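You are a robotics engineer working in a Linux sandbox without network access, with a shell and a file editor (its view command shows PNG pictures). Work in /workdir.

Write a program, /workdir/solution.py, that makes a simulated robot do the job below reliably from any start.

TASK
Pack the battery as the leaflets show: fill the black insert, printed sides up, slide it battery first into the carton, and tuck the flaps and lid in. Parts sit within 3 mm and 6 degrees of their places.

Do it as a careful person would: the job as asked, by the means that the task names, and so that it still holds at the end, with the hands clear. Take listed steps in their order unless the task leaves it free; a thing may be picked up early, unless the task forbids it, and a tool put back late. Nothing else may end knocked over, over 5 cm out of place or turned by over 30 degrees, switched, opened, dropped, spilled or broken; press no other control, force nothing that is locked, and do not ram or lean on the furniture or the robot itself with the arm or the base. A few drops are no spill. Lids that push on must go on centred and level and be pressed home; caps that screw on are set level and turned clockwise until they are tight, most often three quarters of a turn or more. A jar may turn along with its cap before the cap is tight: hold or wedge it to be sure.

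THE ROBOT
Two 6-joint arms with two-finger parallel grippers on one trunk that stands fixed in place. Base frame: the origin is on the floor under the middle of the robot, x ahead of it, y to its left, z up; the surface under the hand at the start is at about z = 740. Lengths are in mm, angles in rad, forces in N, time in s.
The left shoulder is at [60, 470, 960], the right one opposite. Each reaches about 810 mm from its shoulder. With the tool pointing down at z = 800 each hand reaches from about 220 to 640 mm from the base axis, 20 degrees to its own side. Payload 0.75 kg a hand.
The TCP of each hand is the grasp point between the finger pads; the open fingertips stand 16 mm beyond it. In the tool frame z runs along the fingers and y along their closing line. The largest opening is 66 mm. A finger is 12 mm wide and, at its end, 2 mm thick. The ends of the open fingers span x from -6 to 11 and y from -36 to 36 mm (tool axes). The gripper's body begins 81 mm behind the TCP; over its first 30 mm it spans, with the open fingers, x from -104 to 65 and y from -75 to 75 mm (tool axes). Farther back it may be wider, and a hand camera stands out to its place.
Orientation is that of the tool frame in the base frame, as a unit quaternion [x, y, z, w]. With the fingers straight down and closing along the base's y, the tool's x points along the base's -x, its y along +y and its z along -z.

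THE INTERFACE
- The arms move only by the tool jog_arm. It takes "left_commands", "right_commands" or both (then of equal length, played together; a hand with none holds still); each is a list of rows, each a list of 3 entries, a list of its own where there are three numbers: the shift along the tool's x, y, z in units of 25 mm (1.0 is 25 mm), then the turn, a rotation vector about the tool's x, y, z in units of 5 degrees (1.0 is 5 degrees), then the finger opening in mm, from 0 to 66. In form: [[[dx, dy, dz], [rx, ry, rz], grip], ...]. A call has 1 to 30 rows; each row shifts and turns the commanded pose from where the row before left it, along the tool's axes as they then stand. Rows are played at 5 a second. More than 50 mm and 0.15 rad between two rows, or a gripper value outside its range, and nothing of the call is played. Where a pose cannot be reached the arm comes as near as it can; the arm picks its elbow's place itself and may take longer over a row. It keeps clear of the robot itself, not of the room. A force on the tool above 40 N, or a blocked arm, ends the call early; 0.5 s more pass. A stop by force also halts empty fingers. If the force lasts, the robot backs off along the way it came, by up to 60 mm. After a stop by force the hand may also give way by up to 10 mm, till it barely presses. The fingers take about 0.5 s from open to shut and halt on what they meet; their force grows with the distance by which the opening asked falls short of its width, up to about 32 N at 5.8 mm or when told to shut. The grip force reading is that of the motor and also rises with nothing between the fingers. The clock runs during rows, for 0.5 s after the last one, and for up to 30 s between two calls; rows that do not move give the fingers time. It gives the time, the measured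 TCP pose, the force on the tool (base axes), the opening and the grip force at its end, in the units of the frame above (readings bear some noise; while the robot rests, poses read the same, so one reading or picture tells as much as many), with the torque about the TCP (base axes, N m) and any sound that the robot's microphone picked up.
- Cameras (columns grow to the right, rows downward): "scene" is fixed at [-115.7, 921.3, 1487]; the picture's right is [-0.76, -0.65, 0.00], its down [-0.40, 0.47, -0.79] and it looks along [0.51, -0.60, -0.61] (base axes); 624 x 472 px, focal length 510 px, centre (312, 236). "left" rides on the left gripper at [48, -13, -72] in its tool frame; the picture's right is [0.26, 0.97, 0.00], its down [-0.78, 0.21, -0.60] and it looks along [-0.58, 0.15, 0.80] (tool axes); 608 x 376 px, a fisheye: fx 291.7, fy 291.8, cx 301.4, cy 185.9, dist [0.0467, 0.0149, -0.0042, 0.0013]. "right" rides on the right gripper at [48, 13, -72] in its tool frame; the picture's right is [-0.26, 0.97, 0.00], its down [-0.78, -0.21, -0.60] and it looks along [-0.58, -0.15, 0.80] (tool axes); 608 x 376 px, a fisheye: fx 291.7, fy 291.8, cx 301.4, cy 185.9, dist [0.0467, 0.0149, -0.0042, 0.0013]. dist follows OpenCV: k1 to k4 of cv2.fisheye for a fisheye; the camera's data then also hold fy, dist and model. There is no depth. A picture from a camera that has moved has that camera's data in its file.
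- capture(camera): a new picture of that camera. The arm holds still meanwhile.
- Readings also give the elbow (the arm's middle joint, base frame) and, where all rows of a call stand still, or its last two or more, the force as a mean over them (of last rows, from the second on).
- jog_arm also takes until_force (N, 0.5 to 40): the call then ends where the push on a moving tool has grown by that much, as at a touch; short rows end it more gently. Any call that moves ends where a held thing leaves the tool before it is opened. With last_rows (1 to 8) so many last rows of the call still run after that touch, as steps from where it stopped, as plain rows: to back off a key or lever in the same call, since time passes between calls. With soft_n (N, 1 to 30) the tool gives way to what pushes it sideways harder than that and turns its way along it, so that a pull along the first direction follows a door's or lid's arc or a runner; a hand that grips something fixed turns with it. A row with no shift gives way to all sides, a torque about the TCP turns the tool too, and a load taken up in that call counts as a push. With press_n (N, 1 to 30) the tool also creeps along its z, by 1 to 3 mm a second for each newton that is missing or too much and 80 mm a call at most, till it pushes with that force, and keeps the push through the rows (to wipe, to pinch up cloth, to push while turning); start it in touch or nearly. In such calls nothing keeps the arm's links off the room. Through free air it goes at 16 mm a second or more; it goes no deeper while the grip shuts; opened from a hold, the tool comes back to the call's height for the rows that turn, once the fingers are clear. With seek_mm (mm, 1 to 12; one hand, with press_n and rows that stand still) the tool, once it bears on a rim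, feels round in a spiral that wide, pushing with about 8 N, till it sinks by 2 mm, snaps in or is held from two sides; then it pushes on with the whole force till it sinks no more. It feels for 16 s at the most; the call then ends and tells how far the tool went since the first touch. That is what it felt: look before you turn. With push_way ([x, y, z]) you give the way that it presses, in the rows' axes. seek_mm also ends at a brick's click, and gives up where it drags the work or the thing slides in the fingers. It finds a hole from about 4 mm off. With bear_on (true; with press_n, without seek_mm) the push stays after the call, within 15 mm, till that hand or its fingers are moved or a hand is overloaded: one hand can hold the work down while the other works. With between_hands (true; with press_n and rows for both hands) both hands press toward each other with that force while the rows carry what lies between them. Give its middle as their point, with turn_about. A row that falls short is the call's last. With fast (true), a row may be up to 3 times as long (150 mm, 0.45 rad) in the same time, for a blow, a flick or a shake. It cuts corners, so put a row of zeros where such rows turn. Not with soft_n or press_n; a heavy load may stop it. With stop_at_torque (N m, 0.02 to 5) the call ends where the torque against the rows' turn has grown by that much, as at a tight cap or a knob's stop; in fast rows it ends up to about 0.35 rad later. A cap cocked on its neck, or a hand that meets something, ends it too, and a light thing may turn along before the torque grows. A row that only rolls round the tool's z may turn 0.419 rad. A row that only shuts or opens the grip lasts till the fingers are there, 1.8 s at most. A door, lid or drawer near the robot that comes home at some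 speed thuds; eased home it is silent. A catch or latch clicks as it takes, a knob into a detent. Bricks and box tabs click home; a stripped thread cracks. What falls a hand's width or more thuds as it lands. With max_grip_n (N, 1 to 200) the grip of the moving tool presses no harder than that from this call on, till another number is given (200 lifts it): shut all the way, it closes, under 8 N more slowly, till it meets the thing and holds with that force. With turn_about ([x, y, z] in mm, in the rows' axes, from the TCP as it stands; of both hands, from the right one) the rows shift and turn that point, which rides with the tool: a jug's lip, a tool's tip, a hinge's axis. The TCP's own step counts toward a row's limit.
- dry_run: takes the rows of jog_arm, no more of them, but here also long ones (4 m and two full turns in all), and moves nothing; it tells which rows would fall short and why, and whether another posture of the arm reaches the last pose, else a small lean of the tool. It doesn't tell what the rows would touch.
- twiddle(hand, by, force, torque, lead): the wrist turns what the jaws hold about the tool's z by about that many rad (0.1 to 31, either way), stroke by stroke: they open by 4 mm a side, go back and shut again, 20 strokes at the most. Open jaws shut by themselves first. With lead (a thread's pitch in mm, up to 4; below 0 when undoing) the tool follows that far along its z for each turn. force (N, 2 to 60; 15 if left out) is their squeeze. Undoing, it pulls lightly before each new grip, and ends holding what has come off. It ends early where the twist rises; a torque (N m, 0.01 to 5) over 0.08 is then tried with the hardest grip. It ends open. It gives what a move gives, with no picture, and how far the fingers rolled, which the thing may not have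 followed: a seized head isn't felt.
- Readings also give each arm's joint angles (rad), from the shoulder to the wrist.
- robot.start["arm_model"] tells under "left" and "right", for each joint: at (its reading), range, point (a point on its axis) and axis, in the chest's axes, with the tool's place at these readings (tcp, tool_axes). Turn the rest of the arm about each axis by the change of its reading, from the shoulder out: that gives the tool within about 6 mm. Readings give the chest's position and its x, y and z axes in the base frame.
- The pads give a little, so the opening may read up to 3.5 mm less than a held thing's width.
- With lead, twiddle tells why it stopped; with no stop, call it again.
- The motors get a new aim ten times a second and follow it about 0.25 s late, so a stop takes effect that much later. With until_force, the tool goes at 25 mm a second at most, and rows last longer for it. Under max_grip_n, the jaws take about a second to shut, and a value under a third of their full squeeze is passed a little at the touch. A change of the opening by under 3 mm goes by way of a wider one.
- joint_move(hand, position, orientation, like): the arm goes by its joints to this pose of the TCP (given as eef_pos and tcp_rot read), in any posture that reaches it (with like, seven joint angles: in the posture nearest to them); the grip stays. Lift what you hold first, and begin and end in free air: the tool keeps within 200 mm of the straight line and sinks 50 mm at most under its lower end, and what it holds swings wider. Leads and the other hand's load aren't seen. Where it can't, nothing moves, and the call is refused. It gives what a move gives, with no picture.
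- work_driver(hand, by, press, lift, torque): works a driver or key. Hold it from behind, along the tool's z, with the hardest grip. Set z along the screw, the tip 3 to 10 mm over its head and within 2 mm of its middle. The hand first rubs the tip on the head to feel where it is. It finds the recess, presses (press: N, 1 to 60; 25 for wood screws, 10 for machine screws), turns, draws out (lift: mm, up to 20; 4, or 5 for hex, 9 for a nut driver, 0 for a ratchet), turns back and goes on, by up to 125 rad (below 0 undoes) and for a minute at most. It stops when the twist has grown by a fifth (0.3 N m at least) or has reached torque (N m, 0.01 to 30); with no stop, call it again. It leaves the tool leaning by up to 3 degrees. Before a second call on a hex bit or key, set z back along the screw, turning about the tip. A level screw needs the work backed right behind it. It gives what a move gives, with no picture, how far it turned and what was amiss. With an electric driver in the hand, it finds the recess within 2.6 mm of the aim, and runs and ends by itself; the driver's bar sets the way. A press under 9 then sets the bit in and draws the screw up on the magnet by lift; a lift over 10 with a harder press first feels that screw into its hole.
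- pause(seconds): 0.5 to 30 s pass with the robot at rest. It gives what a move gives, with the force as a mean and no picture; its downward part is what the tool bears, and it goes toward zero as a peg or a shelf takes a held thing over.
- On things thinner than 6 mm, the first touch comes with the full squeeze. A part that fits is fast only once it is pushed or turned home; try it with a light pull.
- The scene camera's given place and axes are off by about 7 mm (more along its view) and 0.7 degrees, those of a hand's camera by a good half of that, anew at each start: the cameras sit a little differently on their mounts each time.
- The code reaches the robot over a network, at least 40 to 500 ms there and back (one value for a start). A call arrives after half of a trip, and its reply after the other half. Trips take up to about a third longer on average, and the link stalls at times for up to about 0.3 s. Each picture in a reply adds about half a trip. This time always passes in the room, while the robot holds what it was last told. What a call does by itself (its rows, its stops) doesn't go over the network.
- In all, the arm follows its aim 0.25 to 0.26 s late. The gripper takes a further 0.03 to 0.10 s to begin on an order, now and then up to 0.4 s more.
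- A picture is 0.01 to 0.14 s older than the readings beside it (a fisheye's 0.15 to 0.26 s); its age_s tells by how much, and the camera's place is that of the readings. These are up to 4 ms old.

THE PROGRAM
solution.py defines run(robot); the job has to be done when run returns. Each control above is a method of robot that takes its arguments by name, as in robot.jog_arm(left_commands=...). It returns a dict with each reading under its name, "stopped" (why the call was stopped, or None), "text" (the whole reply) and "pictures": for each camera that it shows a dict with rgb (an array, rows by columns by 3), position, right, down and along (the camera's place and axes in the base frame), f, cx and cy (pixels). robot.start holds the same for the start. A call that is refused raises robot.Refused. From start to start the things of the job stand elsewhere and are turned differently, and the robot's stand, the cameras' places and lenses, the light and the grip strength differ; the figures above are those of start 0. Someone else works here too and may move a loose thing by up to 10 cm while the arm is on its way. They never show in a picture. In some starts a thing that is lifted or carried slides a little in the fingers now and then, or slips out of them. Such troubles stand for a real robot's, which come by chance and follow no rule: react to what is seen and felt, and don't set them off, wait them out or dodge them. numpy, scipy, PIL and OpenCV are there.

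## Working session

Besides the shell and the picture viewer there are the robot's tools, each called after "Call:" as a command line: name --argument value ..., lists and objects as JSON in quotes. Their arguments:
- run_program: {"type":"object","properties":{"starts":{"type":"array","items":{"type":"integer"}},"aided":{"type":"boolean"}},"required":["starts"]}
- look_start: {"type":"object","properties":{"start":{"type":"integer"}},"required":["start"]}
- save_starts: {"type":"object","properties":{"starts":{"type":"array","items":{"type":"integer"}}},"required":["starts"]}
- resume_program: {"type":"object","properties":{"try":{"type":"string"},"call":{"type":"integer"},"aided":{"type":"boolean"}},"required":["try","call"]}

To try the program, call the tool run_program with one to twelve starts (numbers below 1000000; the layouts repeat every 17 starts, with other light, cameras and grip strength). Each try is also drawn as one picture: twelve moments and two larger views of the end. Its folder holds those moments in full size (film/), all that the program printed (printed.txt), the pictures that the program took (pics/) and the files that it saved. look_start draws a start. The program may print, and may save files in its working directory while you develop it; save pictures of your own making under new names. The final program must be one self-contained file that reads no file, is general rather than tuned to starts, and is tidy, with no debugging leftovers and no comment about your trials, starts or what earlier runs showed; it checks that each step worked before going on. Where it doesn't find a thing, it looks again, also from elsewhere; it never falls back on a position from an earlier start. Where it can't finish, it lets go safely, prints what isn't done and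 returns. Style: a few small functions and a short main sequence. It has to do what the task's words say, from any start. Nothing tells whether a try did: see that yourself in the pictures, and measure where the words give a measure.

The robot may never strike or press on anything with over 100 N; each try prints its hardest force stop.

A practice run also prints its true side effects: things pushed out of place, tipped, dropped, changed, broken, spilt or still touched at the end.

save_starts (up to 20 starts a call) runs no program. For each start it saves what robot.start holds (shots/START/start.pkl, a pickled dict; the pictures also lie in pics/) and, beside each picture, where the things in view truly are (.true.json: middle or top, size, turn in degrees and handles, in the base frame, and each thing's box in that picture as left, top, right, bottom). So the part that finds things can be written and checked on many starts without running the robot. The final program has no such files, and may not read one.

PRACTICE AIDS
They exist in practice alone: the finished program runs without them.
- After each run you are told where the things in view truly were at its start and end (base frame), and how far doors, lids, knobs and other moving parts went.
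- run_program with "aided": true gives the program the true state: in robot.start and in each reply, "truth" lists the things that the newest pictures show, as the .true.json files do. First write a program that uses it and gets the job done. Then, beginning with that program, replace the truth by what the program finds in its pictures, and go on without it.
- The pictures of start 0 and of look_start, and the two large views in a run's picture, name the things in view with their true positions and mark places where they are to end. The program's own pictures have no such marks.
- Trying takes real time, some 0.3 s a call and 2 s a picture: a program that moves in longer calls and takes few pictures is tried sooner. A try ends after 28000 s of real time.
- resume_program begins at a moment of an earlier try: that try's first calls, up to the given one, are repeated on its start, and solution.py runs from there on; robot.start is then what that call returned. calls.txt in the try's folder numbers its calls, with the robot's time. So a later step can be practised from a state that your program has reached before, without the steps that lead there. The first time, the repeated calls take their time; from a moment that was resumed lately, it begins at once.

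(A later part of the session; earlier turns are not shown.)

```bash
cd /workdir && ls && wc -l src/*.py && cat src/e_grips.py
```

```text
bench.py
build.py
dev
drops.py
dry.py
ed.py
fake.py
fin.py
fit_fing.py
fit_fing2.py
fit_ins.py
fit_ins0.py
fit_sag.py
fl.py
gr.py
hp.py
hp2.py
ip.py
jq.py
kinerr.py
mf.py
mont.py
multi.py
noise.py
notes.py
off.py
pics
rb.py
rect0.py
runs
sf.py
shots
show.py
showfit.py
sj.py
solution.py
src
src_v1
src_v2
src_v3
src_v4
src_v5
st.py
start0
summ.py
t1.py
t10.py
t11.py
t12.py
t13.py
t14.py
t15.py
t16.py
t17.py
t18.py
t19.py
t2.py
t20.py
t21.py
t22.py
t23.py
t24.py
t25.py
t26.py
t27.py
t28.py
t29.py
t3.py
t30.py
t31.py
t32.py
t4.py
t40.py
t41.py
t42.py
t43.py
t44.py
t45.py
t46.py
t47.py
t48.py
t5.py
t6.py
t7.py
t8.py
t9.py
tools.py
tr.py
trh.py
v
  114 src/a_core.py
  115 src/b_arm.py
  110 src/c_shapes.py
  213 src/d_vision.py
   55 src/e_grips.py
  294 src/f_cell.py
  309 src/g_job.py
   25 src/h_main.py
 1235 total
# ---------------------------------------------------------------- choosing an arm and a grip

TABLE, PEDESTALS, FIXTURE = 740, 760.5, 770.5       # the heights at which things lie
PLATFORM = 188, 844                                 # the front and top of the robot's own stand, with a margin
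LEAFLETS = 72, .36                                  # how near behind the rest's middle they may stand, and their slope
HAND = np.array([(x, y * side, z) for side in (1, -1) for x, y, z in (
    (-21, 75, 81), (28, 75, 81), (-65, 30, 70), (-45, 30, 70), (60, 25, 97), (118, 25, 111), (-21, 65, 41))])
FINGERTIP = np.vstack([[(-4.8, 0, -.5), (4.8, 0, .3), (-4.8, 3, -.7)], np.linspace((-4.8, 1.6, -.7), (-10.3, 13.2, 27), 19),
                       np.linspace((4.8, 3, .3), (14.4, 3.4, 27), 7)])
AT_EASE = 15                                        # the most that easy reach counts for
Grip = namedtuple("Grip", "hand awkwardness width opening force")


def grips(middle, pitches, shifts, width, openings, force, awkwardness=0):
    """Grips across the y of a pose, with the hand turned round, set off along the thing, leaning or less open."""
    return [Grip(middle @ pose(yaw=turn) @ pose(shift, 0, 4.8 * abs(np.sin(np.radians(pitch))), pitch=pitch),
                 awkwardness + abs(pitch - 6) * (.25 if pitch >= 0 else .4) + .2 * abs(shift) + (shift < 0) + 3 * (opening < openings[0]),
                 width, opening, force) for turn in (0, 180) for shift in shifts for pitch in pitches for opening in openings]


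LEANS = (-20, -10, 0, 10, 20, 27, 33, 38)
GRIPS = {STRIP: grips(pose(z=-1.8), LEANS, (0, 12, -12), 26, (40, 32), 10) + grips(pose(z=-1.8, yaw=90), LEANS, (0,), 48, (62, 54), 10, 22),
         BOOKLET: grips(pose(z=-1, yaw=90), LEANS, (0, 12, 24, -24), 56, (66, 61), 10),
         BATTERY: grips(pose(z=-.5), LEANS[1:5], (0, 20, -20), 37, (51, 43), 15),
         INSERT: grips(pose(12.3, 0, 9.2, yaw=90), LEANS[:5], (0, 10, -10), 16.6, (26,), 200)}
FULL_GRIPS = grips(pose(12.3, 0, 9.2, yaw=90), (0, 5, 10), (0,), 16.6, (26,), 200)
TAIL_GRIPS = grips(pose(86.5, 0, 9.2, yaw=90), (0, 5, 10, 20), (0,), 14.1, (24,), 200)
RUBS = grips(pose(yaw=90), (0, 10, 20), (0,), 0, (0,), 0) + grips(pose(), (0, 10, 20), (0,), 0, (0,), 0)
CIRCLES = [pose(7 * np.cos(turn), 7 * np.sin(turn)) for turn in np.arange(25) * np.pi / 3]
CONTENTS = [(STRIP, pose(10, 30, 20.5), pose(50, 17.5, 4.2)), (STRIP, pose(10, -30, 20.5), pose(50, -17.5, 4.2)),
            (BOOKLET, pose(100, 0, 20.5), pose(50, 0, 7.2)), (BATTERY, pose(-90, 0, 20.5), pose(-40.2, 0, 7.1))]


def fingertips(width, opening):
    """The points that the fingertips pass between two widths."""
    return np.vstack([(FINGERTIP + [0, gap / 2, 0]) * [1, side, 1] for gap in np.linspace(width, opening, 4) for side in (1, -1)])


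def ease(arm, hand, rest):
    """How well an arm reaches a pose and the air over it; at -inf it doesn't."""
    x, _, z = apply(hand, HAND).T
    behind = apply(inv(rest.pose) @ hand, HAND)[:, 1]
    room = np.min([np.maximum(x - PLATFORM[0], z - PLATFORM[1]), z - PEDESTALS - 8,
                   LEAFLETS[0] + LEAFLETS[1] * (z - TABLE) - behind + 5])
    slack = arm.slack(hand, up(hand, 35)) if room > 0 else 0
    return min(100 * slack, 8 + room, AT_EASE) if slack > .015 else -np.inf


def apart(a, b, gap):
    """Whether the outlines of two things leave a gap."""
    def box(thing):
        return thing.pose[:2, 3].tolist(), (thing.shape.size[:2] + float(gap)).tolist(), heading(thing.pose)
    return cv2.rotatedRectangleIntersection(box(a), box(b))[0] == cv2.INTERSECT_NONE
```

```bash
cd /workdir && cat src/g_job.py
```

```text
# ---------------------------------------------------------------- filling the insert

def survey(cell):
    """Find the carton, the insert, the parts rest and the parts on it."""
    cell.search(cell.carton)
    cell.search(cell.insert)
    cell.search(cell.rest, lambda place: heading(place) < 0)
    cell.parts = [Thing(shape, cell.rest.pose @ stand, seat) for shape, stand, seat in CONTENTS]
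    for part in cell.parts:
        find_part(cell, part)


def find_part(cell, part):
    twins = [other for other in cell.parts if other is not part and other.shape is part.shape and not other.lost]
    view = cell.search(part, lambda place: all(norm((place - cell.place(twin))[:2, 3]) > 7 for twin in twins))
    part.seated = cell.on_insert(part.pose) and lies_in_pocket(cell, view, part)


def lies_in_pocket(cell, view, part):
    cell.track(view, cell.insert)
    fit, twist, _ = view.align(inv(view.pose) @ cell.insert.pose @ part.seat, part.shape.on_black, IN_POCKET, 5, 36)
    risen = (apply(motion(twist), part.shape.corners) - part.shape.corners)[:, 2].max()
    return fit > .7 and abs(twist[5]) < 5 and np.less([abs(twist[:2]).max(), risen], SEATED[part.shape]).all()


def check_seats(cell, view, parts):
    """Make sure that these parts lie in their pockets."""
    strays = [part for part in parts if not lies_in_pocket(cell, view, part)]
    for part in strays:
        cell.lose(part)
    if strays:
        raise Trouble("the %s does not lie in its pocket" % strays[0].shape.name)


def find_strays(cell):
    """Find what has fallen or been moved; a booklet that may cover a stray strip pack goes back on the rest."""
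    *strips, booklet, battery = cell.parts
    if cell.insert.lost:
        cell.search(cell.insert)
        for part in cell.parts:
            if part.seated and depth(cell.carton, cell.insert.pose) < 0:
                cell.lose(part)
    for part in (battery, booklet):
        if part.lost:
            find_part(cell, part)
    if booklet.seated:
        return
    if cell.on_insert(booklet.pose, 20) and not all(strip.seated for strip in strips):
        stand = cell.rest.pose @ CONTENTS[2][1]
        cell.put_down(take(cell, booklet, stand), stand)
    for strip in strips:
        if strip.lost:
            find_part(cell, strip)


def merit(cell, parts, thing, place):
    """How well parts could be put into their pockets, and the insert into the carton, if a thing lay at a place."""
    was, thing.pose = thing.pose, place
    merits = [cell.choose(part, GRIPS[part.shape], cell.insert.pose @ part.seat)[0] for part in parts]
    merits.append(cell.choose(cell.insert, FULL_GRIPS, entry(cell.carton, 0), entry(cell.carton, 90))[0])
    thing.pose = was
    return np.maximum(merits, -60).sum()


def set_out_insert(cell, parts):
    """Bring the insert to where it is out of the way of these parts and their pockets are within easy reach, unless it lies well."""
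    def handling(place):
        return cell.choose(insert, GRIPS[INSERT], place)[0]

    insert, parts = cell.insert, [part for part in parts if not cell.on_insert(part.pose)]
    places = [cell.rest.pose @ pose(along, -aside) for aside in (190, 150, 120) for along in range(-150, 101, 50)]
    places = [pose(*place[:2, 3], TABLE, yaw=heading(place)) for place in places if apart(Thing(INSERT, place), cell.carton, 80)
              and all(apart(Thing(INSERT, place), part, 5) for part in parts)]
    best = max(places, default=insert.home, key=lambda place: merit(cell, parts, insert, place) + handling(place))
    lies_well = (merit(cell, parts, insert, insert.pose) > merit(cell, parts, insert, best) - (20 if insert.grips_tried else 8)
                 and abs(heading(insert.pose) + 90) < 30 and insert.doubt is LEVEL and apart(insert, cell.carton, 45))
    if not lies_well and handling(best) > -np.inf:
        arm = cell.pick(insert, GRIPS[INSERT], best)
        cell.put_down(arm, best)
        cell.sight(cell.look(arm), insert)


def drag_out(cell, part):
    """Drag a part into its pocket, if that is near, or down from what it leans on, or to where the fingers get round it."""
    def room(shift):
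        under = cell.clearance(apply(shift @ part.pose, grid(3, 1 / 6).reshape(-1, 3) * part.shape.size), part)
        return merit(cell, [part], part, shift @ part.pose) + 20 * min(under.min(), 0)

    seat, downhill = cell.insert.pose @ part.seat, part.pose[:2, 2]
    if norm((seat - part.pose)[:2, 3]) < 14 and norm(between(seat, part.pose)[3:]) < 30:
        shifts = [turn @ seat @ inv(level(part.pose)) for turn in [np.eye(4)] + CIRCLES * (part.shape is BOOKLET)]
    elif norm(downhill) > .2:
        shifts = [pose(*20 * downhill / norm(downhill), max(-20 * norm(downhill), TABLE + 4 - part.pose[2, 3]))]
    else:
        shifts = [max([pose(far * np.cos(turn), far * np.sin(turn)) for far in (8, 16, 28) for turn in np.arange(8) * np.pi / 4], key=room)]
    cell.rub(part, shifts, 4)
    part.pose = shifts[0] @ part.pose
    cell.lose(part)
    raise Trouble("the %s had to be dragged" % part.shape.name)


def take(cell, part, goal):
    """Pick a part up to bring it to a goal, unless it leans steeply or is hemmed in; gives the arm."""
    if part.pose[2, 2] < .92 or cell.choose(part, GRIPS[part.shape], goal)[0] == -np.inf:
        drag_out(cell, part)
    return cell.pick(part, GRIPS[part.shape], goal)


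def fill(cell, part):
    """Put a part into its pocket."""
    def over_pocket(height=0):
        return up(cell.release_pose(arm, insert.pose @ part.seat), height)

    insert = cell.insert
    arm = take(cell, part, insert.pose @ part.seat)
    cell.travel(arm, over_pocket(25) @ pose(-18), 780)
    cell.sight(cell.check_hold(arm), insert)
    arm.move(over_pocket(8))
    cell.track(cell.check_hold(arm), insert)
    if part.shape is BATTERY:
        arm.settle(over_pocket(8))
    arm.move(over_pocket(), step=5)
    arm.settle(over_pocket())
    cell.release(arm, insert.pose @ part.seat)
    part.seated = True
    check_seats(cell, cell.look(arm), [twin for twin in cell.parts if twin.shape is part.shape and twin.seated])


def rub_in(cell, strips, booklet):
    """Rub the booklet round, so that strip packs that have jumped under it slip back and let it lie flat."""
    check_seats(cell, cell.rub(booklet, CIRCLES, 4), [booklet])
    for strip in strips:
        strip.lost, strip.seated = False, True


# ---------------------------------------------------------------- loading the carton

def mouth(carton):
    """The frame of the carton's mouth: on its lower edge, with y into the carton."""
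    return carton.pose @ pose(0, 99, 0, yaw=180)


def entry(carton, deep, lift=2.6):
    """The insert's pose when its battery end is so deep in the carton."""
    return mouth(carton) @ pose(0, deep - 93.5, lift, yaw=-90)


def depth(carton, place):
    """How deep the battery end of an insert is in the carton's mouth; below zero it is outside."""
    aside, deep, height = apply(inv(mouth(carton)) @ place, [-93.5, 0, 0])
    return deep if abs(aside) < 20 and height > -6 else -99


def fingertip(x, y, z, pitch=20):
    """The pose of the shut hand, its camera toward the carton, with the leading corner of its tip at a point."""
    return pose(x, y, z, pitch=pitch, yaw=-90) @ pose(4.8)


def sight_carton(cell, hand):
    """Look at the carton's mouth from a hand pose in the mouth's frame."""
    cell.travel(cell.left, mouth(cell.carton) @ hand, 805)
    view = cell.look(cell.left)
    cell.sight(view, cell.carton, 12)
    return view


def slide_in(cell, arm, goal):
    """Slide the held insert to a depth; where it catches, draw back and try higher and lower."""
    for higher in (0, 1.5, -1.3, 2.7):
        if higher:
            arm.move(entry(cell.carton, reached - 6, 2.4 + higher) @ inv(arm.hold), step=4, free=False)
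        arm.move(entry(cell.carton, goal, 2.4 + higher) @ inv(arm.hold), step=4, free=False)
        reached = depth(cell.carton, arm.pose @ arm.hold)
        if reached > goal - 7:
            return reached
    if reached < 15:
        arm.move(entry(cell.carton, -25) @ inv(arm.hold), step=4, free=False)
    raise Trouble("the insert catches in the carton's mouth")


def bring_to_mouth(cell):
    """Carry the full insert by its middle rib and line it up before the carton; gives the arm."""
    for hand in (pose(0, 20, 100, pitch=25, yaw=-90), pose(20, 0, 50, pitch=10, yaw=-90)):
        sight_carton(cell, hand)
    arm = cell.pick(cell.insert, FULL_GRIPS, entry(cell.carton, 90))
    cell.travel(arm, entry(cell.carton, -45, 6) @ inv(arm.hold), 785)
    for goal, lift in ((-12, 4), (-3, 2.6), (-3, 2.6)):
        cell.track(cell.check_hold(arm), cell.carton)
        arm.move(entry(cell.carton, goal, lift) @ inv(arm.hold), step=4)
    arm.settle(entry(cell.carton, -3) @ inv(arm.hold), .8)
    return arm


def slide(cell, arm, *goals):
    """Slide the held insert to these depths and let go of it."""
    for goal in goals:
        reached = slide_in(cell, arm, goal)
    arm.move(arm.pose, free=False)
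    cell.release(arm, entry(cell.carton, reached, 1))


def take_tail(cell):
    """Grip the half inserted insert by its tail, which may have sunk, and level it; gives the arm."""
    if cell.insert.doubt is LEVEL:
        cell.belief.forget(cell.insert, TIPPED)
        cell.insert.doubt = TIPPED
    arm = cell.grasp(cell.insert, TAIL_GRIPS, entry(cell.carton, 160))
    arm.move(entry(cell.carton, depth(cell.carton, cell.insert.pose)) @ inv(arm.hold), step=3, free=False)
    cell.track(cell.check_hold(arm, False), cell.carton)
    return arm


def fill_insert(cell):
    """Put in the parts that are not yet in their pockets; of the strip packs, one that lies in the other's way goes first."""
    *strips, booklet, battery = cell.parts
    strips.sort(key=lambda strip: (not cell.on_insert(strip.pose), -round(strip.pose[2, 3] / 8)))
    loose = [part for part in (*strips, booklet, battery) if not part.seated]
    if loose:
        set_out_insert(cell, loose)
    if booklet.seated and strips[0].lost:
        rub_in(cell, strips, booklet)
    for part in loose:
        if not part.seated:
            fill(cell, part)


def load_carton(cell):
    """Do what is still to do till the full insert is so far in that it can't tip the carton."""
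    if depth(cell.carton, cell.insert.pose) > 115:
        return
    find_strays(cell)
    if depth(cell.carton, cell.insert.pose) < 0:
        fill_insert(cell)
        slide(cell, bring_to_mouth(cell), 11, 45, 97)
    slide(cell, take_tail(cell), 160)


def push_home(cell):
    """Push the insert in with the shut fingertips. Each stroke starts low and rises, to lift the insert where it catches."""
    def pusher(y, rise=0):
        return mouth(cell.carton) @ fingertip(0, y, np.interp(y, [-110, -50], [-1, 6]) + rise, np.interp(y, [-110, -15], [15, 35]))

    arm = cell.left
    arm.grip = 0
    cell.travel(arm, pusher(depth(cell.carton, cell.insert.pose) - 210), 810)
    for _ in range(10):
        reached = (inv(mouth(cell.carton)) @ arm.pose @ pose(-4.8))[1, 3]
        if reached > 1.5:
            return arm.move(pusher(-15, 3), pusher(-25, 35))
        arm.move(pusher(reached - 5, 4), pusher(reached - 5), pusher(min(reached + 38, 10), 4), step=6, free=False)
    raise Trouble("the insert does not go all the way in")


# ---------------------------------------------------------------- shutting the carton

def sight_mouth(cell):
    cell.left.grip = 0
    return sight_carton(cell, fingertip(0, -25, 80, 22))


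def open_flaps(cell):
    """The sides whose flaps still stand out over the mat."""
    view = sight_mouth(cell)
    beside = np.array([[(side * (54 + out / 4), -out, z) for out in (8, 10, 12) for z in (9, 11, 13)] for side in (1, -1)])
    green = np.median(tones(view.colours(mouth(cell.carton), beside))[..., 1], axis=1)
    return [side for side, tone in zip((1, -1), green) if tone < .9]


def fold_flaps(cell):
    """Sweep each side flap round into the mouth."""
    arm = cell.left
    arm.grip = 0
    for side in (1, -1):
        sight_carton(cell, fingertip(side * 72, 0, 46, 22))
        at = mouth(cell.carton)
        arm.move(at @ fingertip(side * 72, -8, 8), step=6)
        arm.move(*[at @ fingertip(side * x, y, 8) for x, y in ((58, -9), (50, -8), (44, -5), (43, 0), (43, 3))], step=5, free=False)
        arm.move(at @ fingertip(side * 36, -20, 10), at @ fingertip(side * 30, -20, 35), step=8)
    if open_flaps(cell):
        raise Trouble("a side flap still stands open")


def white_band(cell):
    """From where to where along the carton the white lid and its tongue show from above."""
    view = sight_mouth(cell)
    ys = np.arange(-24, 16, .25)
    points = np.array([[(x, y, 19) for x in range(8, 44, 3)] for y in ys])
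    white = np.median(view.colours(mouth(cell.carton), points).min(2), axis=1)
    band = ys[white > .6 * white.max()]
    return band.min(), band.max()


def tuck_lid(cell):
    """Bend the tongue over with one leaning finger, then raise the lid from below and press it shut."""
    arm, finger = cell.left, pose(roll=38) @ pose(0, 29, 0)
    arm.grip = 58
    sight_carton(cell, pose(0, -40, 35) @ finger)
    at = mouth(cell.carton)
    arm.move(at @ pose(0, -40, -8) @ finger, step=8)
    for stroke in (((-26, -7), (-25, 0), (-23, 7), (-19, 13), (-14, 15), (-11, 13), (-9, 11)),
                   ((-27, 14), (-27, -5)),
                   ((-14, -4), (-13, 1), (-11.5, 5), (-9.5, 7.5), (-7.5, 9), (-5, 10), (7, 10))):
        arm.move(*[at @ pose(0, y, z) @ finger for y, z in stroke], step=4, free=False)
    arm.move(at @ pose(0, -18, 10) @ finger, at @ pose(0, -22, 35) @ finger, step=8)
    outer, inner = white_band(cell)
    if outer < -8 or inner > 2.5:
        raise Trouble("the lid is not tucked in")
```

```bash
cd /workdir && cat src/f_cell.py
```

```text
# ---------------------------------------------------------------- finding, picking and placing

LOOKOUTS = (390, 430), (480, 220), (320, 200), (300, -30), (450, 0), (300, 400), (470, 480), (380, 110)
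VANTAGES = [pose(x, y, 940, pitch=32, yaw=90) for x in range(260, 560, 20) for y in range(-100, 560, 20)]
IN_HAND = np.diag([2.5, .4, 1.2, 1, 3, .5]) ** 2
IN_POCKET = np.diag([3, 3, 3, 5, 5, 3]) ** 2
SEATED = {STRIP: (1.85, 2), BOOKLET: (2.6, 1.6), BATTERY: (2.6, 3.6)}   # how far a part may seem off its seat, and a corner over it


class Cell:
    """The two arms and what is known of the things around them."""

    def __init__(self, robot):
        self.robot = robot
        self.left, self.right = Arm(robot, "left"), Arm(robot, "right")
        self.belief = Belief([self.left, self.right])
        self.carton = Thing(CARTON, pose(390, 430, FIXTURE))
        self.insert = Thing(INSERT, pose(300, 80, TABLE))
        self.rest = Thing(REST, pose(470, 100, TABLE))
        self.parts = []
        self.right.jump(pose(330, -430, 990))
        self.left.jump(pose(390, 430, 960, pitch=32, yaw=90))

    def look(self, arm):
        """Take a picture; open, empty fingers in it also tell where the camera sits on the hand."""
        view = View(arm, self.robot.capture(camera=arm.side)["pictures"][arm.side])
        unsure = arm.camera_doubt[2, 2] ** .5
        if arm.load is None and arm.width > 30 and unsure > .12:
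            twist, known = view.descend(inv(arm.camera), finger_edges(arm.width), arm.camera_doubt, 2 + 6 * unsure, np.zeros(6))
            if view.agreement(inv(arm.camera) @ motion(twist), finger_edges(arm.width)) > .7:
                arm.camera, arm.camera_doubt = inv(motion(twist)) @ arm.camera, inv(inv(arm.camera_doubt) + known)
        for hull in finger_hulls(arm.width):
            view.hide(inv(arm.camera), hull)
        self.belief.age(arm)
        return view

    def place(self, part):
        return self.insert.pose @ part.seat if part.seated else part.pose

    def lose(self, thing):
        """Note that a thing has to be found again."""
        thing.pose, thing.doubt, thing.lost, thing.seated = self.place(thing), ASTRAY, True, False

    def on_insert(self, place, margin=0):
        middle = (inv(self.insert.pose) @ place)[None, :3, 3]
        return INSERT.top(middle, margin)[0] > 0 and middle[0, 2] > -2

    def clearance(self, points, *but):
        """How high points stand over the table and over the things on it."""
        gaps = [points[:, 2] - TABLE]
        for thing in (self.rest, self.insert, *self.parts):
            if thing in self.belief.members and not thing.lost and thing not in but:
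                local = apply(inv(self.place(thing)), points)
                gaps.append(local[:, 2] - thing.shape.top(local))
        return np.min(gaps, axis=0)

    def edges(self, thing, place, marks=False):
        """The edges, or only the marks, that a thing shows at a place."""
        edges = thing.shape.marks if marks else thing.shape.on_black if self.on_insert(place) else thing.shape.edges
        if thing is not self.insert:
            return edges
        return edges[CARTON.top(apply(inv(self.carton.pose) @ place, edges[:, :3])) < 0]

    def track(self, view, thing, reach=5, start=np.zeros(6)):
        """Correct a thing's pose from a picture; tells whether the thing shows near where it was."""
        T, edges = inv(view.pose) @ thing.pose, self.edges(thing, thing.pose)
        fit, twist, known = view.align(T, edges, thing.doubt + self.belief.spread(view.arm, thing.pose), reach, 45, start)
        return fit > .55 and self.belief.take_in(view, thing, twist, known, view.agreement(T @ motion(twist), edges, 65) > .8)

    def detect(self, view, thing):
        """Where a thing may lie in a picture, best first: how well it fits, how much of it shows, and its pose."""
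        found, shape = [], thing.shape
        for place in [thing.pose] + view.candidates(shape, np.r_[view.pose[:2, 3], thing.pose[2, 3]], 170 + shape.size.max() / 2):
            T = inv(view.pose) @ place
            if len(self.edges(thing, place, True)):
                fit, twist, _ = view.align(T, self.edges(thing, place), thing.doubt + self.belief.spread(view.arm, place),
                                           shape.size.max() / 14, 45)
                found.append(((fit + view.agreement(T @ motion(twist), self.edges(thing, place, True), 20)) / 2,
                              view.share(T @ motion(twist), shape), place @ motion(twist * (thing.doubt.diagonal() > 1))))
        return sorted(found, key=lambda entry: -entry[0])

    def adopt(self, view, thing, place):
        """Take a thing to be at a new place; a stray one that nearly lies flat on something is taken to do so."""
        flat = level(place)
        gaps = self.clearance(apply(flat, grid(2, 1 / 5).reshape(-1, 3) * thing.shape.size), thing, *self.parts)
        if thing.lost and place[2, 2] > .998 and abs(gaps.min()) < 4 and gaps[12] < gaps.min() + 1:
            place, thing.doubt = up(flat, -gaps.min()), LEVEL
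        thing.pose = place
        self.belief.forget(thing, thing.doubt)
        return self.track(view, thing, 12) and self.track(view, thing)

    def spot(self, view, thing, reach=8):
        """Track a thing, if need be from where a search of the picture finds it nearby."""
        if self.track(view, thing, reach):
            return True
        if view.share(inv(view.pose) @ thing.pose, thing.shape) > .3:
            for fit, _, place in self.detect(view, thing):
                off = between(thing.pose, place)
                if fit > .83 and norm(off[:3]) < 45 and norm(off[3:]) < 20 and self.track(view, thing, 8, off):
                    return self.track(view, thing)
        return False

    def sight(self, view, thing, reach=8):
        """Correct the pose of a thing that must be in view, near where it was."""
        if not self.spot(view, thing, reach):
            self.lose(thing)
            raise Trouble("the %s is not where it was" % thing.shape.name)

    def search(self, thing, wanted=lambda place: True):
        """Look for a thing from above: where it was, where something like it shows, and all over; gives the last view."""
        arm, shape, was = self.left, thing.shape, thing.pose
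        hints = [was] + [pose(x, y, was[2, 3], yaw=90) for x, y in sorted(LOOKOUTS, key=lambda spot: norm(spot - was[:2, 3]))]
        spots = [spot for spot in VANTAGES if arm.slack(spot) > .1]
        for turn in range(14):
            view = self.look(arm)
            for other in (self.carton, self.insert, self.rest):
                if other is not thing and other in self.belief.members and not other.lost:
                    self.spot(view, other, 10)
            found = [entry for entry in self.detect(view, thing) if entry[0] > .73 and wanted(entry[2])]
            for fit, share, place in sorted(found, key=lambda entry: norm((entry[2] - was)[:3, 3]) / 300 - entry[0]):
                if fit > .84 - .006 * turn and share > .8 and self.adopt(view, thing, place):
                    thing.lost = False
                    return view
                if turn % 3 != 2:
                    hints.insert(0, place)
                    break
            hint = hints.pop(0) if hints else was
            best = max(spots, key=lambda spot: view.share(inv(spot @ arm.camera) @ hint, shape, 20) - norm((spot - hint)[:3, 3]) / 500)
            spots = [spot for spot in spots if norm((spot - best)[:3, 3]) > 30]
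            self.travel(arm, best)
        raise Trouble("the %s was not found" % shape.name)

    def calibrate(self, arm):
        """Let an arm that has seen nothing yet look at the insert from two places."""
        spots = [pose(*self.insert.pose[:3, 3] + [0, -30, height], pitch=pitch, yaw=yaw)
                 for height, pitch, yaw in ((180, 32, -90), (110, 20, -50), (110, 32, -90), (140, 38, -110))]
        for spot in [spot for spot in spots if arm.slack(spot) > .05][:2]:
            self.travel(arm, spot)
            self.sight(self.look(arm), self.insert, 10)
        arm.calibrated = True

    def way_out(self, place, shape):
        """The shift that takes a load out from under the carton's open lid and away from the robot's stand."""
        points, at = apply(place, grid(4, 1 / 8).reshape(-1, 3) * shape.size), mouth(self.carton)
        x, y, z = apply(inv(at), points).T
        back = (y + 45)[(abs(x) < 65) & (y < 20) & (z < -10)].max(initial=0)
        return pose(*[max(0, PLATFORM[0] + 4 - points[:, 0].min()), 0, 0] - back * at[:3, 1])

    def travel(self, arm, target, height=800):
        """Go to a pose through free air; the other arm makes room, and the hand turns where nothing is near."""
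        other = self.right if arm is self.left else self.left
        if other.pose[2, 3] < 980:
            other.move(up(other.pose, max(0, 830 - other.pose[2, 3])), pose(330, 430 * SIDE[other.side], 990))
        start, turns = arm.pose, abs(arm.solve(target)[5] - arm.q[5]) > .6
        if arm.load:
            start = self.way_out(start @ arm.hold, arm.load.shape) @ start
        way = [up(T, max(0, (810 if turns else height) - T[2, 3])) for T in (start, target)]
        if turns:
            lane = [pose(np.clip(T[0, 3], 325, max(325, self.rest.pose[0, 3] - 45)) - T[0, 3]) @ T for T in way]
            way[1:1] = [T for T in lane if arm.slack(T) > 0]
        arm.move(start, *way, target, step=4 if arm.load is self.insert and self.parts[0].seated else 25)

    def choose(self, thing, ways, *goals):
        """The merit of the best way to take a thing and hold it at its goals, the arm, and the grip."""
        best = -np.inf, None, None
        for way in sorted(ways, key=lambda way: way.awkwardness):
            if AT_EASE - way.awkwardness > best[0]:
                grip = self.fit_in(thing, way)
                for arm, cost in ((self.left, grip.awkwardness), (self.right, grip.awkwardness + 4)):
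                    merit = min(ease(arm, place @ grip.hand, self.rest) for place in (self.place(thing), *goals)) - cost
                    best = max(best, (merit, arm, grip), key=lambda option: option[0])
        return best

    def reach(self, thing, ways, *goals):
        """The best arm, ready for work, and its grip."""
        merit, arm, grip = self.choose(thing, ways, *goals)
        if merit == -np.inf:
            self.lose(thing)
            raise Trouble("the %s is out of reach" % thing.shape.name)
        if not arm.calibrated:
            self.calibrate(arm)
        return arm, grip

    def fit_in(self, thing, grip):
        """A grip raised till the fingertips just bear on what is there; that and earlier tries count against it."""
        tips = apply(grip.hand, fingertips(grip.width + 3, grip.opening))
        raised = max(0, -1.2 - self.clearance(apply(self.place(thing), tips)).min())
        misses = grip.force > 0 and tips[:, 2].min() + raised > thing.shape.size[2] - 2.2
        tries = sum(norm(between(grip.hand, hand)) < 14 for hand in thing.grips_tried)
        return grip._replace(hand=up(grip.hand, raised), awkwardness=np.inf if misses else grip.awkwardness + 6 * raised + 4 * tries)

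    def grasp(self, thing, ways, goal):
        """Grip a thing so that it can be brought to its goal; gives the arm."""
        for height in (70, 25) if thing.doubt is LEVEL else (70, 60, 25):
            if height > 50:
                arm, grip = self.reach(thing, ways, goal)
            arm.grip = 66
            self.travel(arm, up(thing.pose @ grip.hand, height), 800 if height > 50 else 0)
            view = self.look(arm)
            if thing.seat is not None and self.on_insert(thing.pose, 30):
                self.track(view, self.insert)
            self.sight(view, thing, height / 6)
        thing.grips_tried.append(grip.hand)
        hand = thing.pose @ self.fit_in(thing, grip).hand
        arm.fingers(grip.opening)
        arm.move(hand @ pose(z=12), hand @ pose(z=4), step=8)
        arm.settle(hand @ pose(z=4), .6)
        for _ in range(3):
            arm.move(hand, step=2, free=False)
            if (arm.pose - hand)[2, 3] < .7:
                break
        arm.fingers(grip.width - 6, grip.force, rows=6)
        arm.load, arm.hold = thing, inv(arm.pose) @ thing.pose
        arm.hold[1, 3] = inv(grip.hand)[1, 3]
        if thing.doubt is LEVEL:
            thing.home = thing.pose
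        return arm

    def pick(self, thing, ways, goal):
        arm = self.grasp(thing, ways, goal)
        arm.move(up(arm.pose, 9), step=8)
        self.check_hold(arm, False)
        return arm

    def check_hold(self, arm, strict=True):
        """See how the hand holds its load; gives the view, with the load left out."""
        view, shape = self.look(arm), arm.load.shape
        if abs(arm.width - arm.grip - 4.5) > 3.5:
            raise Trouble("the %s is not held" % shape.name)
        slopes = np.array([between(arm.hold, motion(step) @ arm.hold) * 100 for step in np.eye(6) / 100]).T
        edges = self.edges(arm.load, arm.pose @ arm.hold) if shape is INSERT else shape.on_black
        fit, twist, _ = view.align(inv(arm.camera) @ arm.hold, edges, slopes @ IN_HAND @ slopes.T, 5, 36)
        if fit > .65:
            arm.hold = arm.hold @ motion(twist)
        elif strict:
            raise Trouble("the %s has turned in the fingers" % shape.name)
        view.hide(inv(arm.camera) @ arm.hold, shape.corners)
        return view

    def release_pose(self, arm, place):
        """The hand's pose for letting go of its load at a place, with the fingertips clear of what is there."""
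        hand, but = place @ inv(arm.hold), self.parts if arm.load is self.insert else []
        return up(hand, max(.5, 1.6 - self.clearance(apply(hand, fingertips(arm.width, arm.width + 5)), arm.load, *but).min()))

    def release(self, arm, place):
        arm.fingers(arm.width + 5)
        arm.load.pose, arm.load.doubt = place, LEVEL
        self.belief.forget(arm.load, LEVEL)
        arm.load = None
        arm.move(up(arm.pose, 25), step=8)
        arm.fingers(66)

    def put_down(self, arm, place):
        """Set the load down at a free place."""
        arm.load.home = place
        self.travel(arm, up(place, 10) @ inv(arm.hold), 790)
        self.check_hold(arm, False)
        arm.move(self.release_pose(arm, place), step=4, free=False)
        self.release(arm, place)

    def rub(self, part, shifts, press):
        """Bear on a part with both fingertips, `press` mm too low, and take it through shifts of the base frame; gives a last view."""
        upright = inv(self.place(part)) @ level(self.place(part))
        arm, grip = self.reach(part, [way._replace(hand=upright @ way.hand) for way in RUBS])
        arm.grip = 66
        self.travel(arm, up(self.place(part) @ grip.hand, 35))
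        self.sight(self.look(arm), self.insert if part.seated else part)
        hand = self.place(part) @ grip.hand
        arm.fingers(0)
        arm.move(up(hand, 5), step=8)
        arm.move(up(hand, -press), *[up(shift @ hand, -press) for shift in shifts], step=4, free=False)
        arm.move(up(arm.pose, 35), step=8)
        arm.fingers(66)
        return self.look(arm)

    def let_go(self):
        """Put back what a hand still holds, note where a fallen thing may lie, and draw the hands back."""
        for arm in (self.left, self.right):
            thing = arm.load
            inside = thing and depth(self.carton, arm.pose @ arm.hold) > 0
            if thing and not inside and arm.holds():
                with suppress(Trouble):
                    self.put_down(arm, thing.home)
            if arm.load:
                place, arm.load = arm.pose @ arm.hold, None
                thing.pose = place if inside else pose(*place[:2, 3], TABLE + 8, yaw=heading(place))
                arm.fingers(arm.width + 5)
            if thing:
                self.lose(thing)
            if arm.pose[2, 3] < 870:
                with suppress(Trouble):
                    arm.move(arm.pose @ pose(z=20), free=False)
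                arm.jump(up(arm.pose, 880 - arm.pose[2, 3]))
                arm.fingers(66)
```

```bash
cd /workdir && cat src/b_arm.py src/h_main.py && sed -n 1,110p src/c_shapes.py
```

```text
# ---------------------------------------------------------------- moving

class Arm:
    """One arm. Its joints read off by `offsets`, which the pictures correct as the job goes on."""

    def __init__(self, robot, side):
        self.robot, self.side, s = robot, side, SIDE[side]
        self.offsets = np.zeros(6)
        self.trim = np.zeros((2, 6))
        self.camera = TCP @ pose(48, -12.8 * s, -71.8)
        self.camera[:3, :3] = TCP[:3, :3] @ Rotation.from_matrix(np.transpose(
            [[.2562 * s, .9666, 0], [-.7755, .2056 * s, -.5968], [-.577, .1527 * s, .8024]])).as_matrix()
        self.camera_doubt = np.diag([3, 3, 4, .25, .25, .25]) ** 2
        self.grip, self.travel, self.calibrated = 66, 0, side == "left"
        self.load, self.hold = None, None           # the thing in the hand, and its pose there
        self.read(robot.start)
        self.aim = self.q

    def read(self, reply):
        s = SIDE[self.side]
        angles = np.array(reply[self.side + "_joint angles"])[[0, 1, 3, 4, 5, 6]]
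        self.q = angles * [-s, 1, 1, -s, 1, -s] - [0, 0, np.pi / 2, 0, 0, 0]
        self.width = reply[self.side + "_gripper_width"]

    def correct(self, change):
        self.offsets = self.offsets + change

    @property
    def pose(self):
        return links(self.side, self.q + self.offsets)[-1]

    def solve(self, target):
        return joints(self.side, target) - self.offsets

    def slack(self, *targets):
        """How far the joints stay from their ends at these poses; below zero one is out of reach."""
        q = np.array([self.solve(target) for target in targets])
        return np.minimum(q - LOWEST, HIGHEST - q).min()

    def jump(self, target):
        """Go through free air by the joints; this also sets the robot's aim to a known pose."""
        self.aim = self.solve(target)
        tool = links(self.side, self.aim)[-1] @ TCP
        self.travel += norm(between(self.pose, target)[:3])
        self.read(self.robot.joint_move(hand=self.side, position=tool[:3, 3].tolist(),
                                        orientation=Rotation.from_matrix(tool[:3, :3]).as_quat().tolist()))

    def send(self, aims, **options):
        """Play joint aims as rows, with more rows where a step is too long."""
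        tools = [links(self.side, self.aim)[-1] @ TCP]
        for aim in aims:
            size = norm(between(tools[-1], links(self.side, aim)[-1] @ TCP) / [40, 40, 40, 7.5, 7.5, 7.5])
            tools += [links(self.side, q)[-1] @ TCP for q in np.linspace(self.aim, aim, 2 + int(size))[1:]]
            self.aim = aim
        steps = [between(a, b) for a, b in zip(tools, tools[1:])]
        rows = [[(step[:3] / 25).tolist(), (step[3:] / 5).tolist(), self.grip] for step in steps]
        for chunk in np.array_split(np.arange(len(rows)), 1 + (len(rows) - 1) // 30):
            reply = self.robot.jog_arm(**{self.side + "_commands": [rows[i] for i in chunk]}, **options)
            self.read(reply)
            if reply["stopped"] or "out of reach" in reply["text"]:
                self.aim = self.q + sag_and_friction(self.side, self.q)[0]
                raise Trouble("the arm was stopped: %s" % (reply["stopped"] or "out of reach"))

    def follow(self, path, free=True):
        """Go through joint readings, each joint led by its sag and friction, and end at ease."""
        aims, at, way = [], self.q, np.zeros(6)
        for q in path:
            way = np.where(abs(q - at) > 6e-4, np.sign(q - at), way)
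            at = np.where(abs(q - at) > 6e-4, q, at)
            sag, friction = sag_and_friction(self.side, q)
            aims.append(q + sag + self.trim[0] + way * (friction + self.trim[1]))
        self.send(aims + 2 * aims[-1:] + [q + sag + self.trim[0]])
        miss = np.clip(path[-1] - self.q, -.01, .01) * free
        self.trim = np.clip(self.trim + [.2 * miss * abs(way), .04 * miss * way], [[-.005], [-.002]], [[.005], [.002]])

    def move(self, *targets, step=25, free=True):
        """Move the fingertips in straight lines, by about `step` mm a row."""
        if self.slack(*targets) < -.02:
            raise Trouble("a place is out of the arm's reach")
        path, start = [self.q], self.pose
        for target in targets:
            first, last = path[-1] + self.offsets, joints(self.side, target)
            length = max(norm(between(start, target)[:3]), 220 * abs(last - first).max())
            for share in .5 - .5 * np.cos(np.linspace(0, np.pi, 2 + int(1.4 * length / step))[1:]):
                hand = links(self.side, first + share * (last - first))[-1]
                hand[:3, 3] = start[:3, 3] + share * (target - start)[:3, 3]
                path.append(self.solve(hand).clip(LOWEST, HIGHEST))
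            start, self.travel = target, self.travel + length
        self.follow(path[1:], free)

    def settle(self, target, within=.3):
        """Bring the fingertips to a place: to its height with the whole arm, the rest of the way with the wrist."""
        for _ in range(8):
            if (abs(target - self.pose)[:3, 3] < [2, 2, .6]).all() and norm(between(target, self.pose)[3:]) < .8:
                break
            self.follow([self.solve(target)])
        if norm((target - self.pose)[:3, 3]) > 5:
            raise Trouble("the hand has met something")
        for _ in range(10):
            miss = (target - self.pose)[:2, 3]
            if abs(miss).max() < within:
                break
            sway = (self.pose[:3, :3] @ jacobian(self.side, self.q, self.pose)[:3])[:2, 3:5]
            self.send([self.aim + np.r_[0, 0, 0, np.linalg.solve(sway, .6 * miss), 0]])

    def holds(self):
        """Whether something keeps the fingers from shutting as far as they were told."""
        self.send([self.aim] * 3)
        return self.width > self.grip + 2

    def fingers(self, opening, force=200, rows=3):
        self.grip = float(np.clip(opening, 0, 66))
        self.send([self.aim] * rows, max_grip_n=force)


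# ---------------------------------------------------------------- the job

def persist(cell, step, tries):
    """Do a step; after a trouble, let go and try again."""
    for tries_left in reversed(range(tries)):
        try:
            if cell.carton.lost:
                cell.search(cell.carton)
            return step(cell)
        except (Trouble, cell.robot.Refused) as trouble:
            cell.let_go()
            if not tries_left:
                raise Trouble("%s (%s)" % (step.__name__.replace("_", " "), trouble))
            print("Trying again:", trouble)


def run(robot):
    cell = Cell(robot)
    try:
        for step, tries in ((survey, 2), (load_carton, 16), (push_home, 3), (fold_flaps, 4), (tuck_lid, 5)):
            persist(cell, step, tries)
        cell.travel(cell.left, pose(330, 430, 990))
        print("The battery is packed.")
    except (Trouble, robot.Refused) as trouble:
        print("Not done:", trouble)
# ---------------------------------------------------------------- what the things look like

RED, GREEN, BLUE, MAT_HUE = np.eye(4)               # the layers of a picture in which edges are sought
GREENER, YELLOWER, BRIGHTER = (GREEN - RED / 2 - BLUE / 2) / 45, (RED - BLUE) / 50, (RED + GREEN + BLUE) / 150
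MAT, PLATE, WHITE, BLACK = (60, 135, 75), (185, 188, 188), (225, 225, 225), (35, 35, 38)


def edge(a, b, contrast, facing=(0, 0, 1), gap=3):
    """Points along an edge. To its right, the colour grows along `contrast`; it shows toward `facing`."""
    a, b = np.array(a, float), np.array(b, float)
    count = max(2, int(norm(b - a) / gap))
    return np.array([np.r_[a + share * (b - a), (b - a) / norm(b - a), contrast, facing]
                     for share in (np.arange(count) + .5) / count])


def frame(box, z, contrast, side=0, lean=1, corner=1, gap=3):
    """The four edges of a level rectangle; they show from outside (side 1), inside (-1) or above (0)."""
    x0, x1, y0, y1 = box
    corners = np.array([[x0, y0, z], [x1, y0, z], [x1, y1, z], [x0, y1, z]], float)
    edges = []
    for a, b in zip(corners, np.roll(corners, -1, 0)):
        along = (b - a) / norm(b - a)
        facing = side * np.cross(along, [0, 0, 1]) + [0, 0, lean]
        edges.append(edge(a + corner * along, b - corner * along, contrast, facing, gap))
    return np.vstack(edges)


def outline(box, height, contrast, corner=1, gap=3):
    """A block's silhouette: its far upper and its near lower edges."""
    return np.vstack([frame(box, height, contrast, -1, 0, corner, gap), frame(box, 0, contrast, 1, 0, corner, gap)])


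def within(points, box):
    return ((points[..., :2] > box[::2]) & (points[..., :2] < box[1::2])).all(-1)


def around(x, y, length, width):
    return x - length / 2, x + length / 2, y - width / 2, y + width / 2


class Shape:
    """A kind of thing: its size, outline and marks, a rough drawing to search for, and where its top is higher or lower."""

    def __init__(self, name, size, border, marks, drawing, relief=(), dark=False):
        self.name, self.size, self.drawing = name, np.array(size), drawing
        self.marks, self.edges = np.vstack(marks or border), np.vstack(border + marks)
        self.on_black = self.marks if dark else self.edges
        self.corners = np.array(list(itertools.product((-.5, .5), (-.5, .5), (0, 1)))) * size
        self.relief = [(around(0, 0, *size[:2]), size[2]), *relief]

    def top(self, points, margin=.8):
        """The height of the top at points, or near them if it is higher there."""
        heights = np.full(len(points), -99.)
        for box, height in self.relief:
            heights[within(points, box + np.array([-1, 1, -1, 1]) * (margin if height >= self.size[2] else -margin))] = height
        return heights


BOOKLET_POCKET, BATTERY_POCKET, SLOT = (20.6, 79.4, -37.7, 37.7), (-84.4, 4, -20.1, 20.1), (-53.6, -26.8, -40.8, 40.8)
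RIMS = np.vstack([frame(box, 14, 3 * BRIGHTER, -1, -.2) for box in (BOOKLET_POCKET, BATTERY_POCKET, SLOT)])
BODY = -93.5, 93.5, -50, 50
INSERT = Shape("insert", (187, 100, 14), [frame(BODY, 14, MAT_HUE, corner=8)],
               [RIMS[~within(RIMS, BATTERY_POCKET) & ~within(RIMS, SLOT)]],
               [((-118, 118, -74, 74), MAT), ((-96, 96, -53, 53), (60, 60, 62))],
               [(BOOKLET_POCKET, 7.2), (around(50, 17.5, 51, 29), 4.2), (around(50, -17.5, 51, 29), 4.2), (BATTERY_POCKET, 7.1), (SLOT, 3)])
REST = Shape("parts rest", (290, 110, 6), [frame((-145, 145, -55, 55), 6, -BRIGHTER, corner=3, gap=6)], [],
             [((-175, 175, -85, 85), MAT), ((-145, 145, -55, 55), PLATE)],
             [(around(*block), 20.5) for block in ((10, 30, 34, 14), (10, -30, 34, 14), (100, 0, 36, 50), (-90, 0, 60, 21))])
BARS = [(-21.3, 10.7, -9.9, -2.6), (-21.3, 10.7, 2.6, 9.9)]
STRIP = Shape("strip pack", (48, 26, 2), [outline((-23.8, 23.8, -12.9, 12.9), 2, GREENER, gap=2)],
              [edge((12.7, -12, 2), (12.7, 12, 2), BRIGHTER / 2, gap=2)] + [frame(bar, 2, -BRIGHTER / 2, gap=2) for bar in BARS],
              [((-24, 24, -13, 13), (90, 50, 160)), ((12.7, 24, -13, 13), (225, 165, 205))] + [(bar, WHITE) for bar in BARS])
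TITLE = (-19.1, 18.6, 22.8, 31.3)
BOOKLET = Shape("booklet", (56, 72, 3), [frame((-28, 28, -36, 36), 3, -2 * BRIGHTER, gap=2)], [frame(TITLE, 3, BRIGHTER, gap=2)],
                [((-40, 40, -48, 48), (130, 150, 135)), ((-28, 28, -36, 36), WHITE), (TITLE, (100, 100, 100)),
                 ((-23.5, 20, -28, 19), (190, 190, 190))])
RATING = -38.4, -.2, 6.3, 14.4
CELL, BOARD = outline((-42.5, 45, -18.2, 18.2), 4.6, BRIGHTER, gap=2), outline((0, 42.5, -17.8, 17.8), 3.4, BRIGHTER, gap=2)
BATTERY = Shape("battery", (86, 37, 4.6), [CELL[CELL[:, 0] < 27], BOARD[BOARD[:, 0] > 29]],
                [frame((-38.3, -19.4, 6.3, 14.5), 4.6, -BRIGHTER, gap=1.5), frame((-16.5, -.1, 6.3, 13.8), 4.6, -BRIGHTER, gap=1.5),
                 edge((-38, -15, 4.6), (-17, -15, 4.6), -2 * BRIGHTER, gap=2), edge((4, -15.2, 4.6), (19, -15.2, 4.6), -2 * BRIGHTER, gap=2),
                 frame((30, 34, -14.7, -7.7), 4.3, -BRIGHTER / 2 - YELLOWER / 2, corner=.5, gap=.7)],
                [((-43, 43, -18.5, 18.5), BLACK), (RATING, (130, 150, 170)), ((30, 43, -15, -7.5), (150, 110, 60)),
                 ((-38, -10, -1.5, 3.5), (80, 85, 90)), ((-38, 17, -10, -3), (55, 55, 60)), ((4, 19, -15, -11.5), (110, 120, 130)),
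                 ((-38, -17, -15, -12), (80, 80, 85))], [((29, 45, -20, 20), 3.4)], dark=True)
BARCODE, BAND, TOP = (0, 48, 72, 92.2), (-54.5, 54.5, -99, -85.2), frame((-54.5, 54.5, -99, 99), 20, GREEN / 100, -1, 0, 3)
CARTON = Shape("carton", (109, 198, 20), [TOP[TOP[:, 1] > -83]],
               [frame(BARCODE, 20, -BRIGHTER / 3, gap=1.5), frame(BAND, 20, -.35 * YELLOWER, corner=8)],
               [((-85, 85, -125, 150), MAT), ((-58, 58, -105, 99), (65, 68, 75)), ((-52, 52, 99, 128), WHITE),
                (BAND, (200, 130, 45)), (BARCODE, (170, 170, 170))])


def finger_edges(width):
    """The edges of the fingers that stand out against the table, in the hand's frame."""
    edges = []
    for side in (1, -1):
        tip, heel, back, knuckle, root = (np.array(
            [[-4.8, 0, -.5], [4.8, 0, .3], [-4.8, 1.54, -.75], [-14.2, 21.6, 46], [24.8, 5.45, 56]])
            + [0, width / 2, 0]) * [1, side, 1]
        for a, b, first, last in ((tip, heel, .1, .9), (back, knuckle, .6, .03), (heel, root, .03, .8)):
            edges.append(edge(a + first * (b - a), a + last * (b - a), side * GREEN / 50, gap=1.6))
    return np.vstack(edges)


def finger_hulls(width):
    points = np.array([[-5, 0, -1], [5, 0, 0], [-5, 1.6, -1], [-14.2, 21.6, 46], [24.8, 5.4, 56], [-14, 5, 46],
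                       [-16, 45, 41], [-21, 45, 56], [-21, 5, 56], [28, 6, 86], [3, 45, 86]]) + [0, width / 2, 0]
    return [part * [1, side, 1] for side in (1, -1) for part in (points[:6], points[3:])]
```

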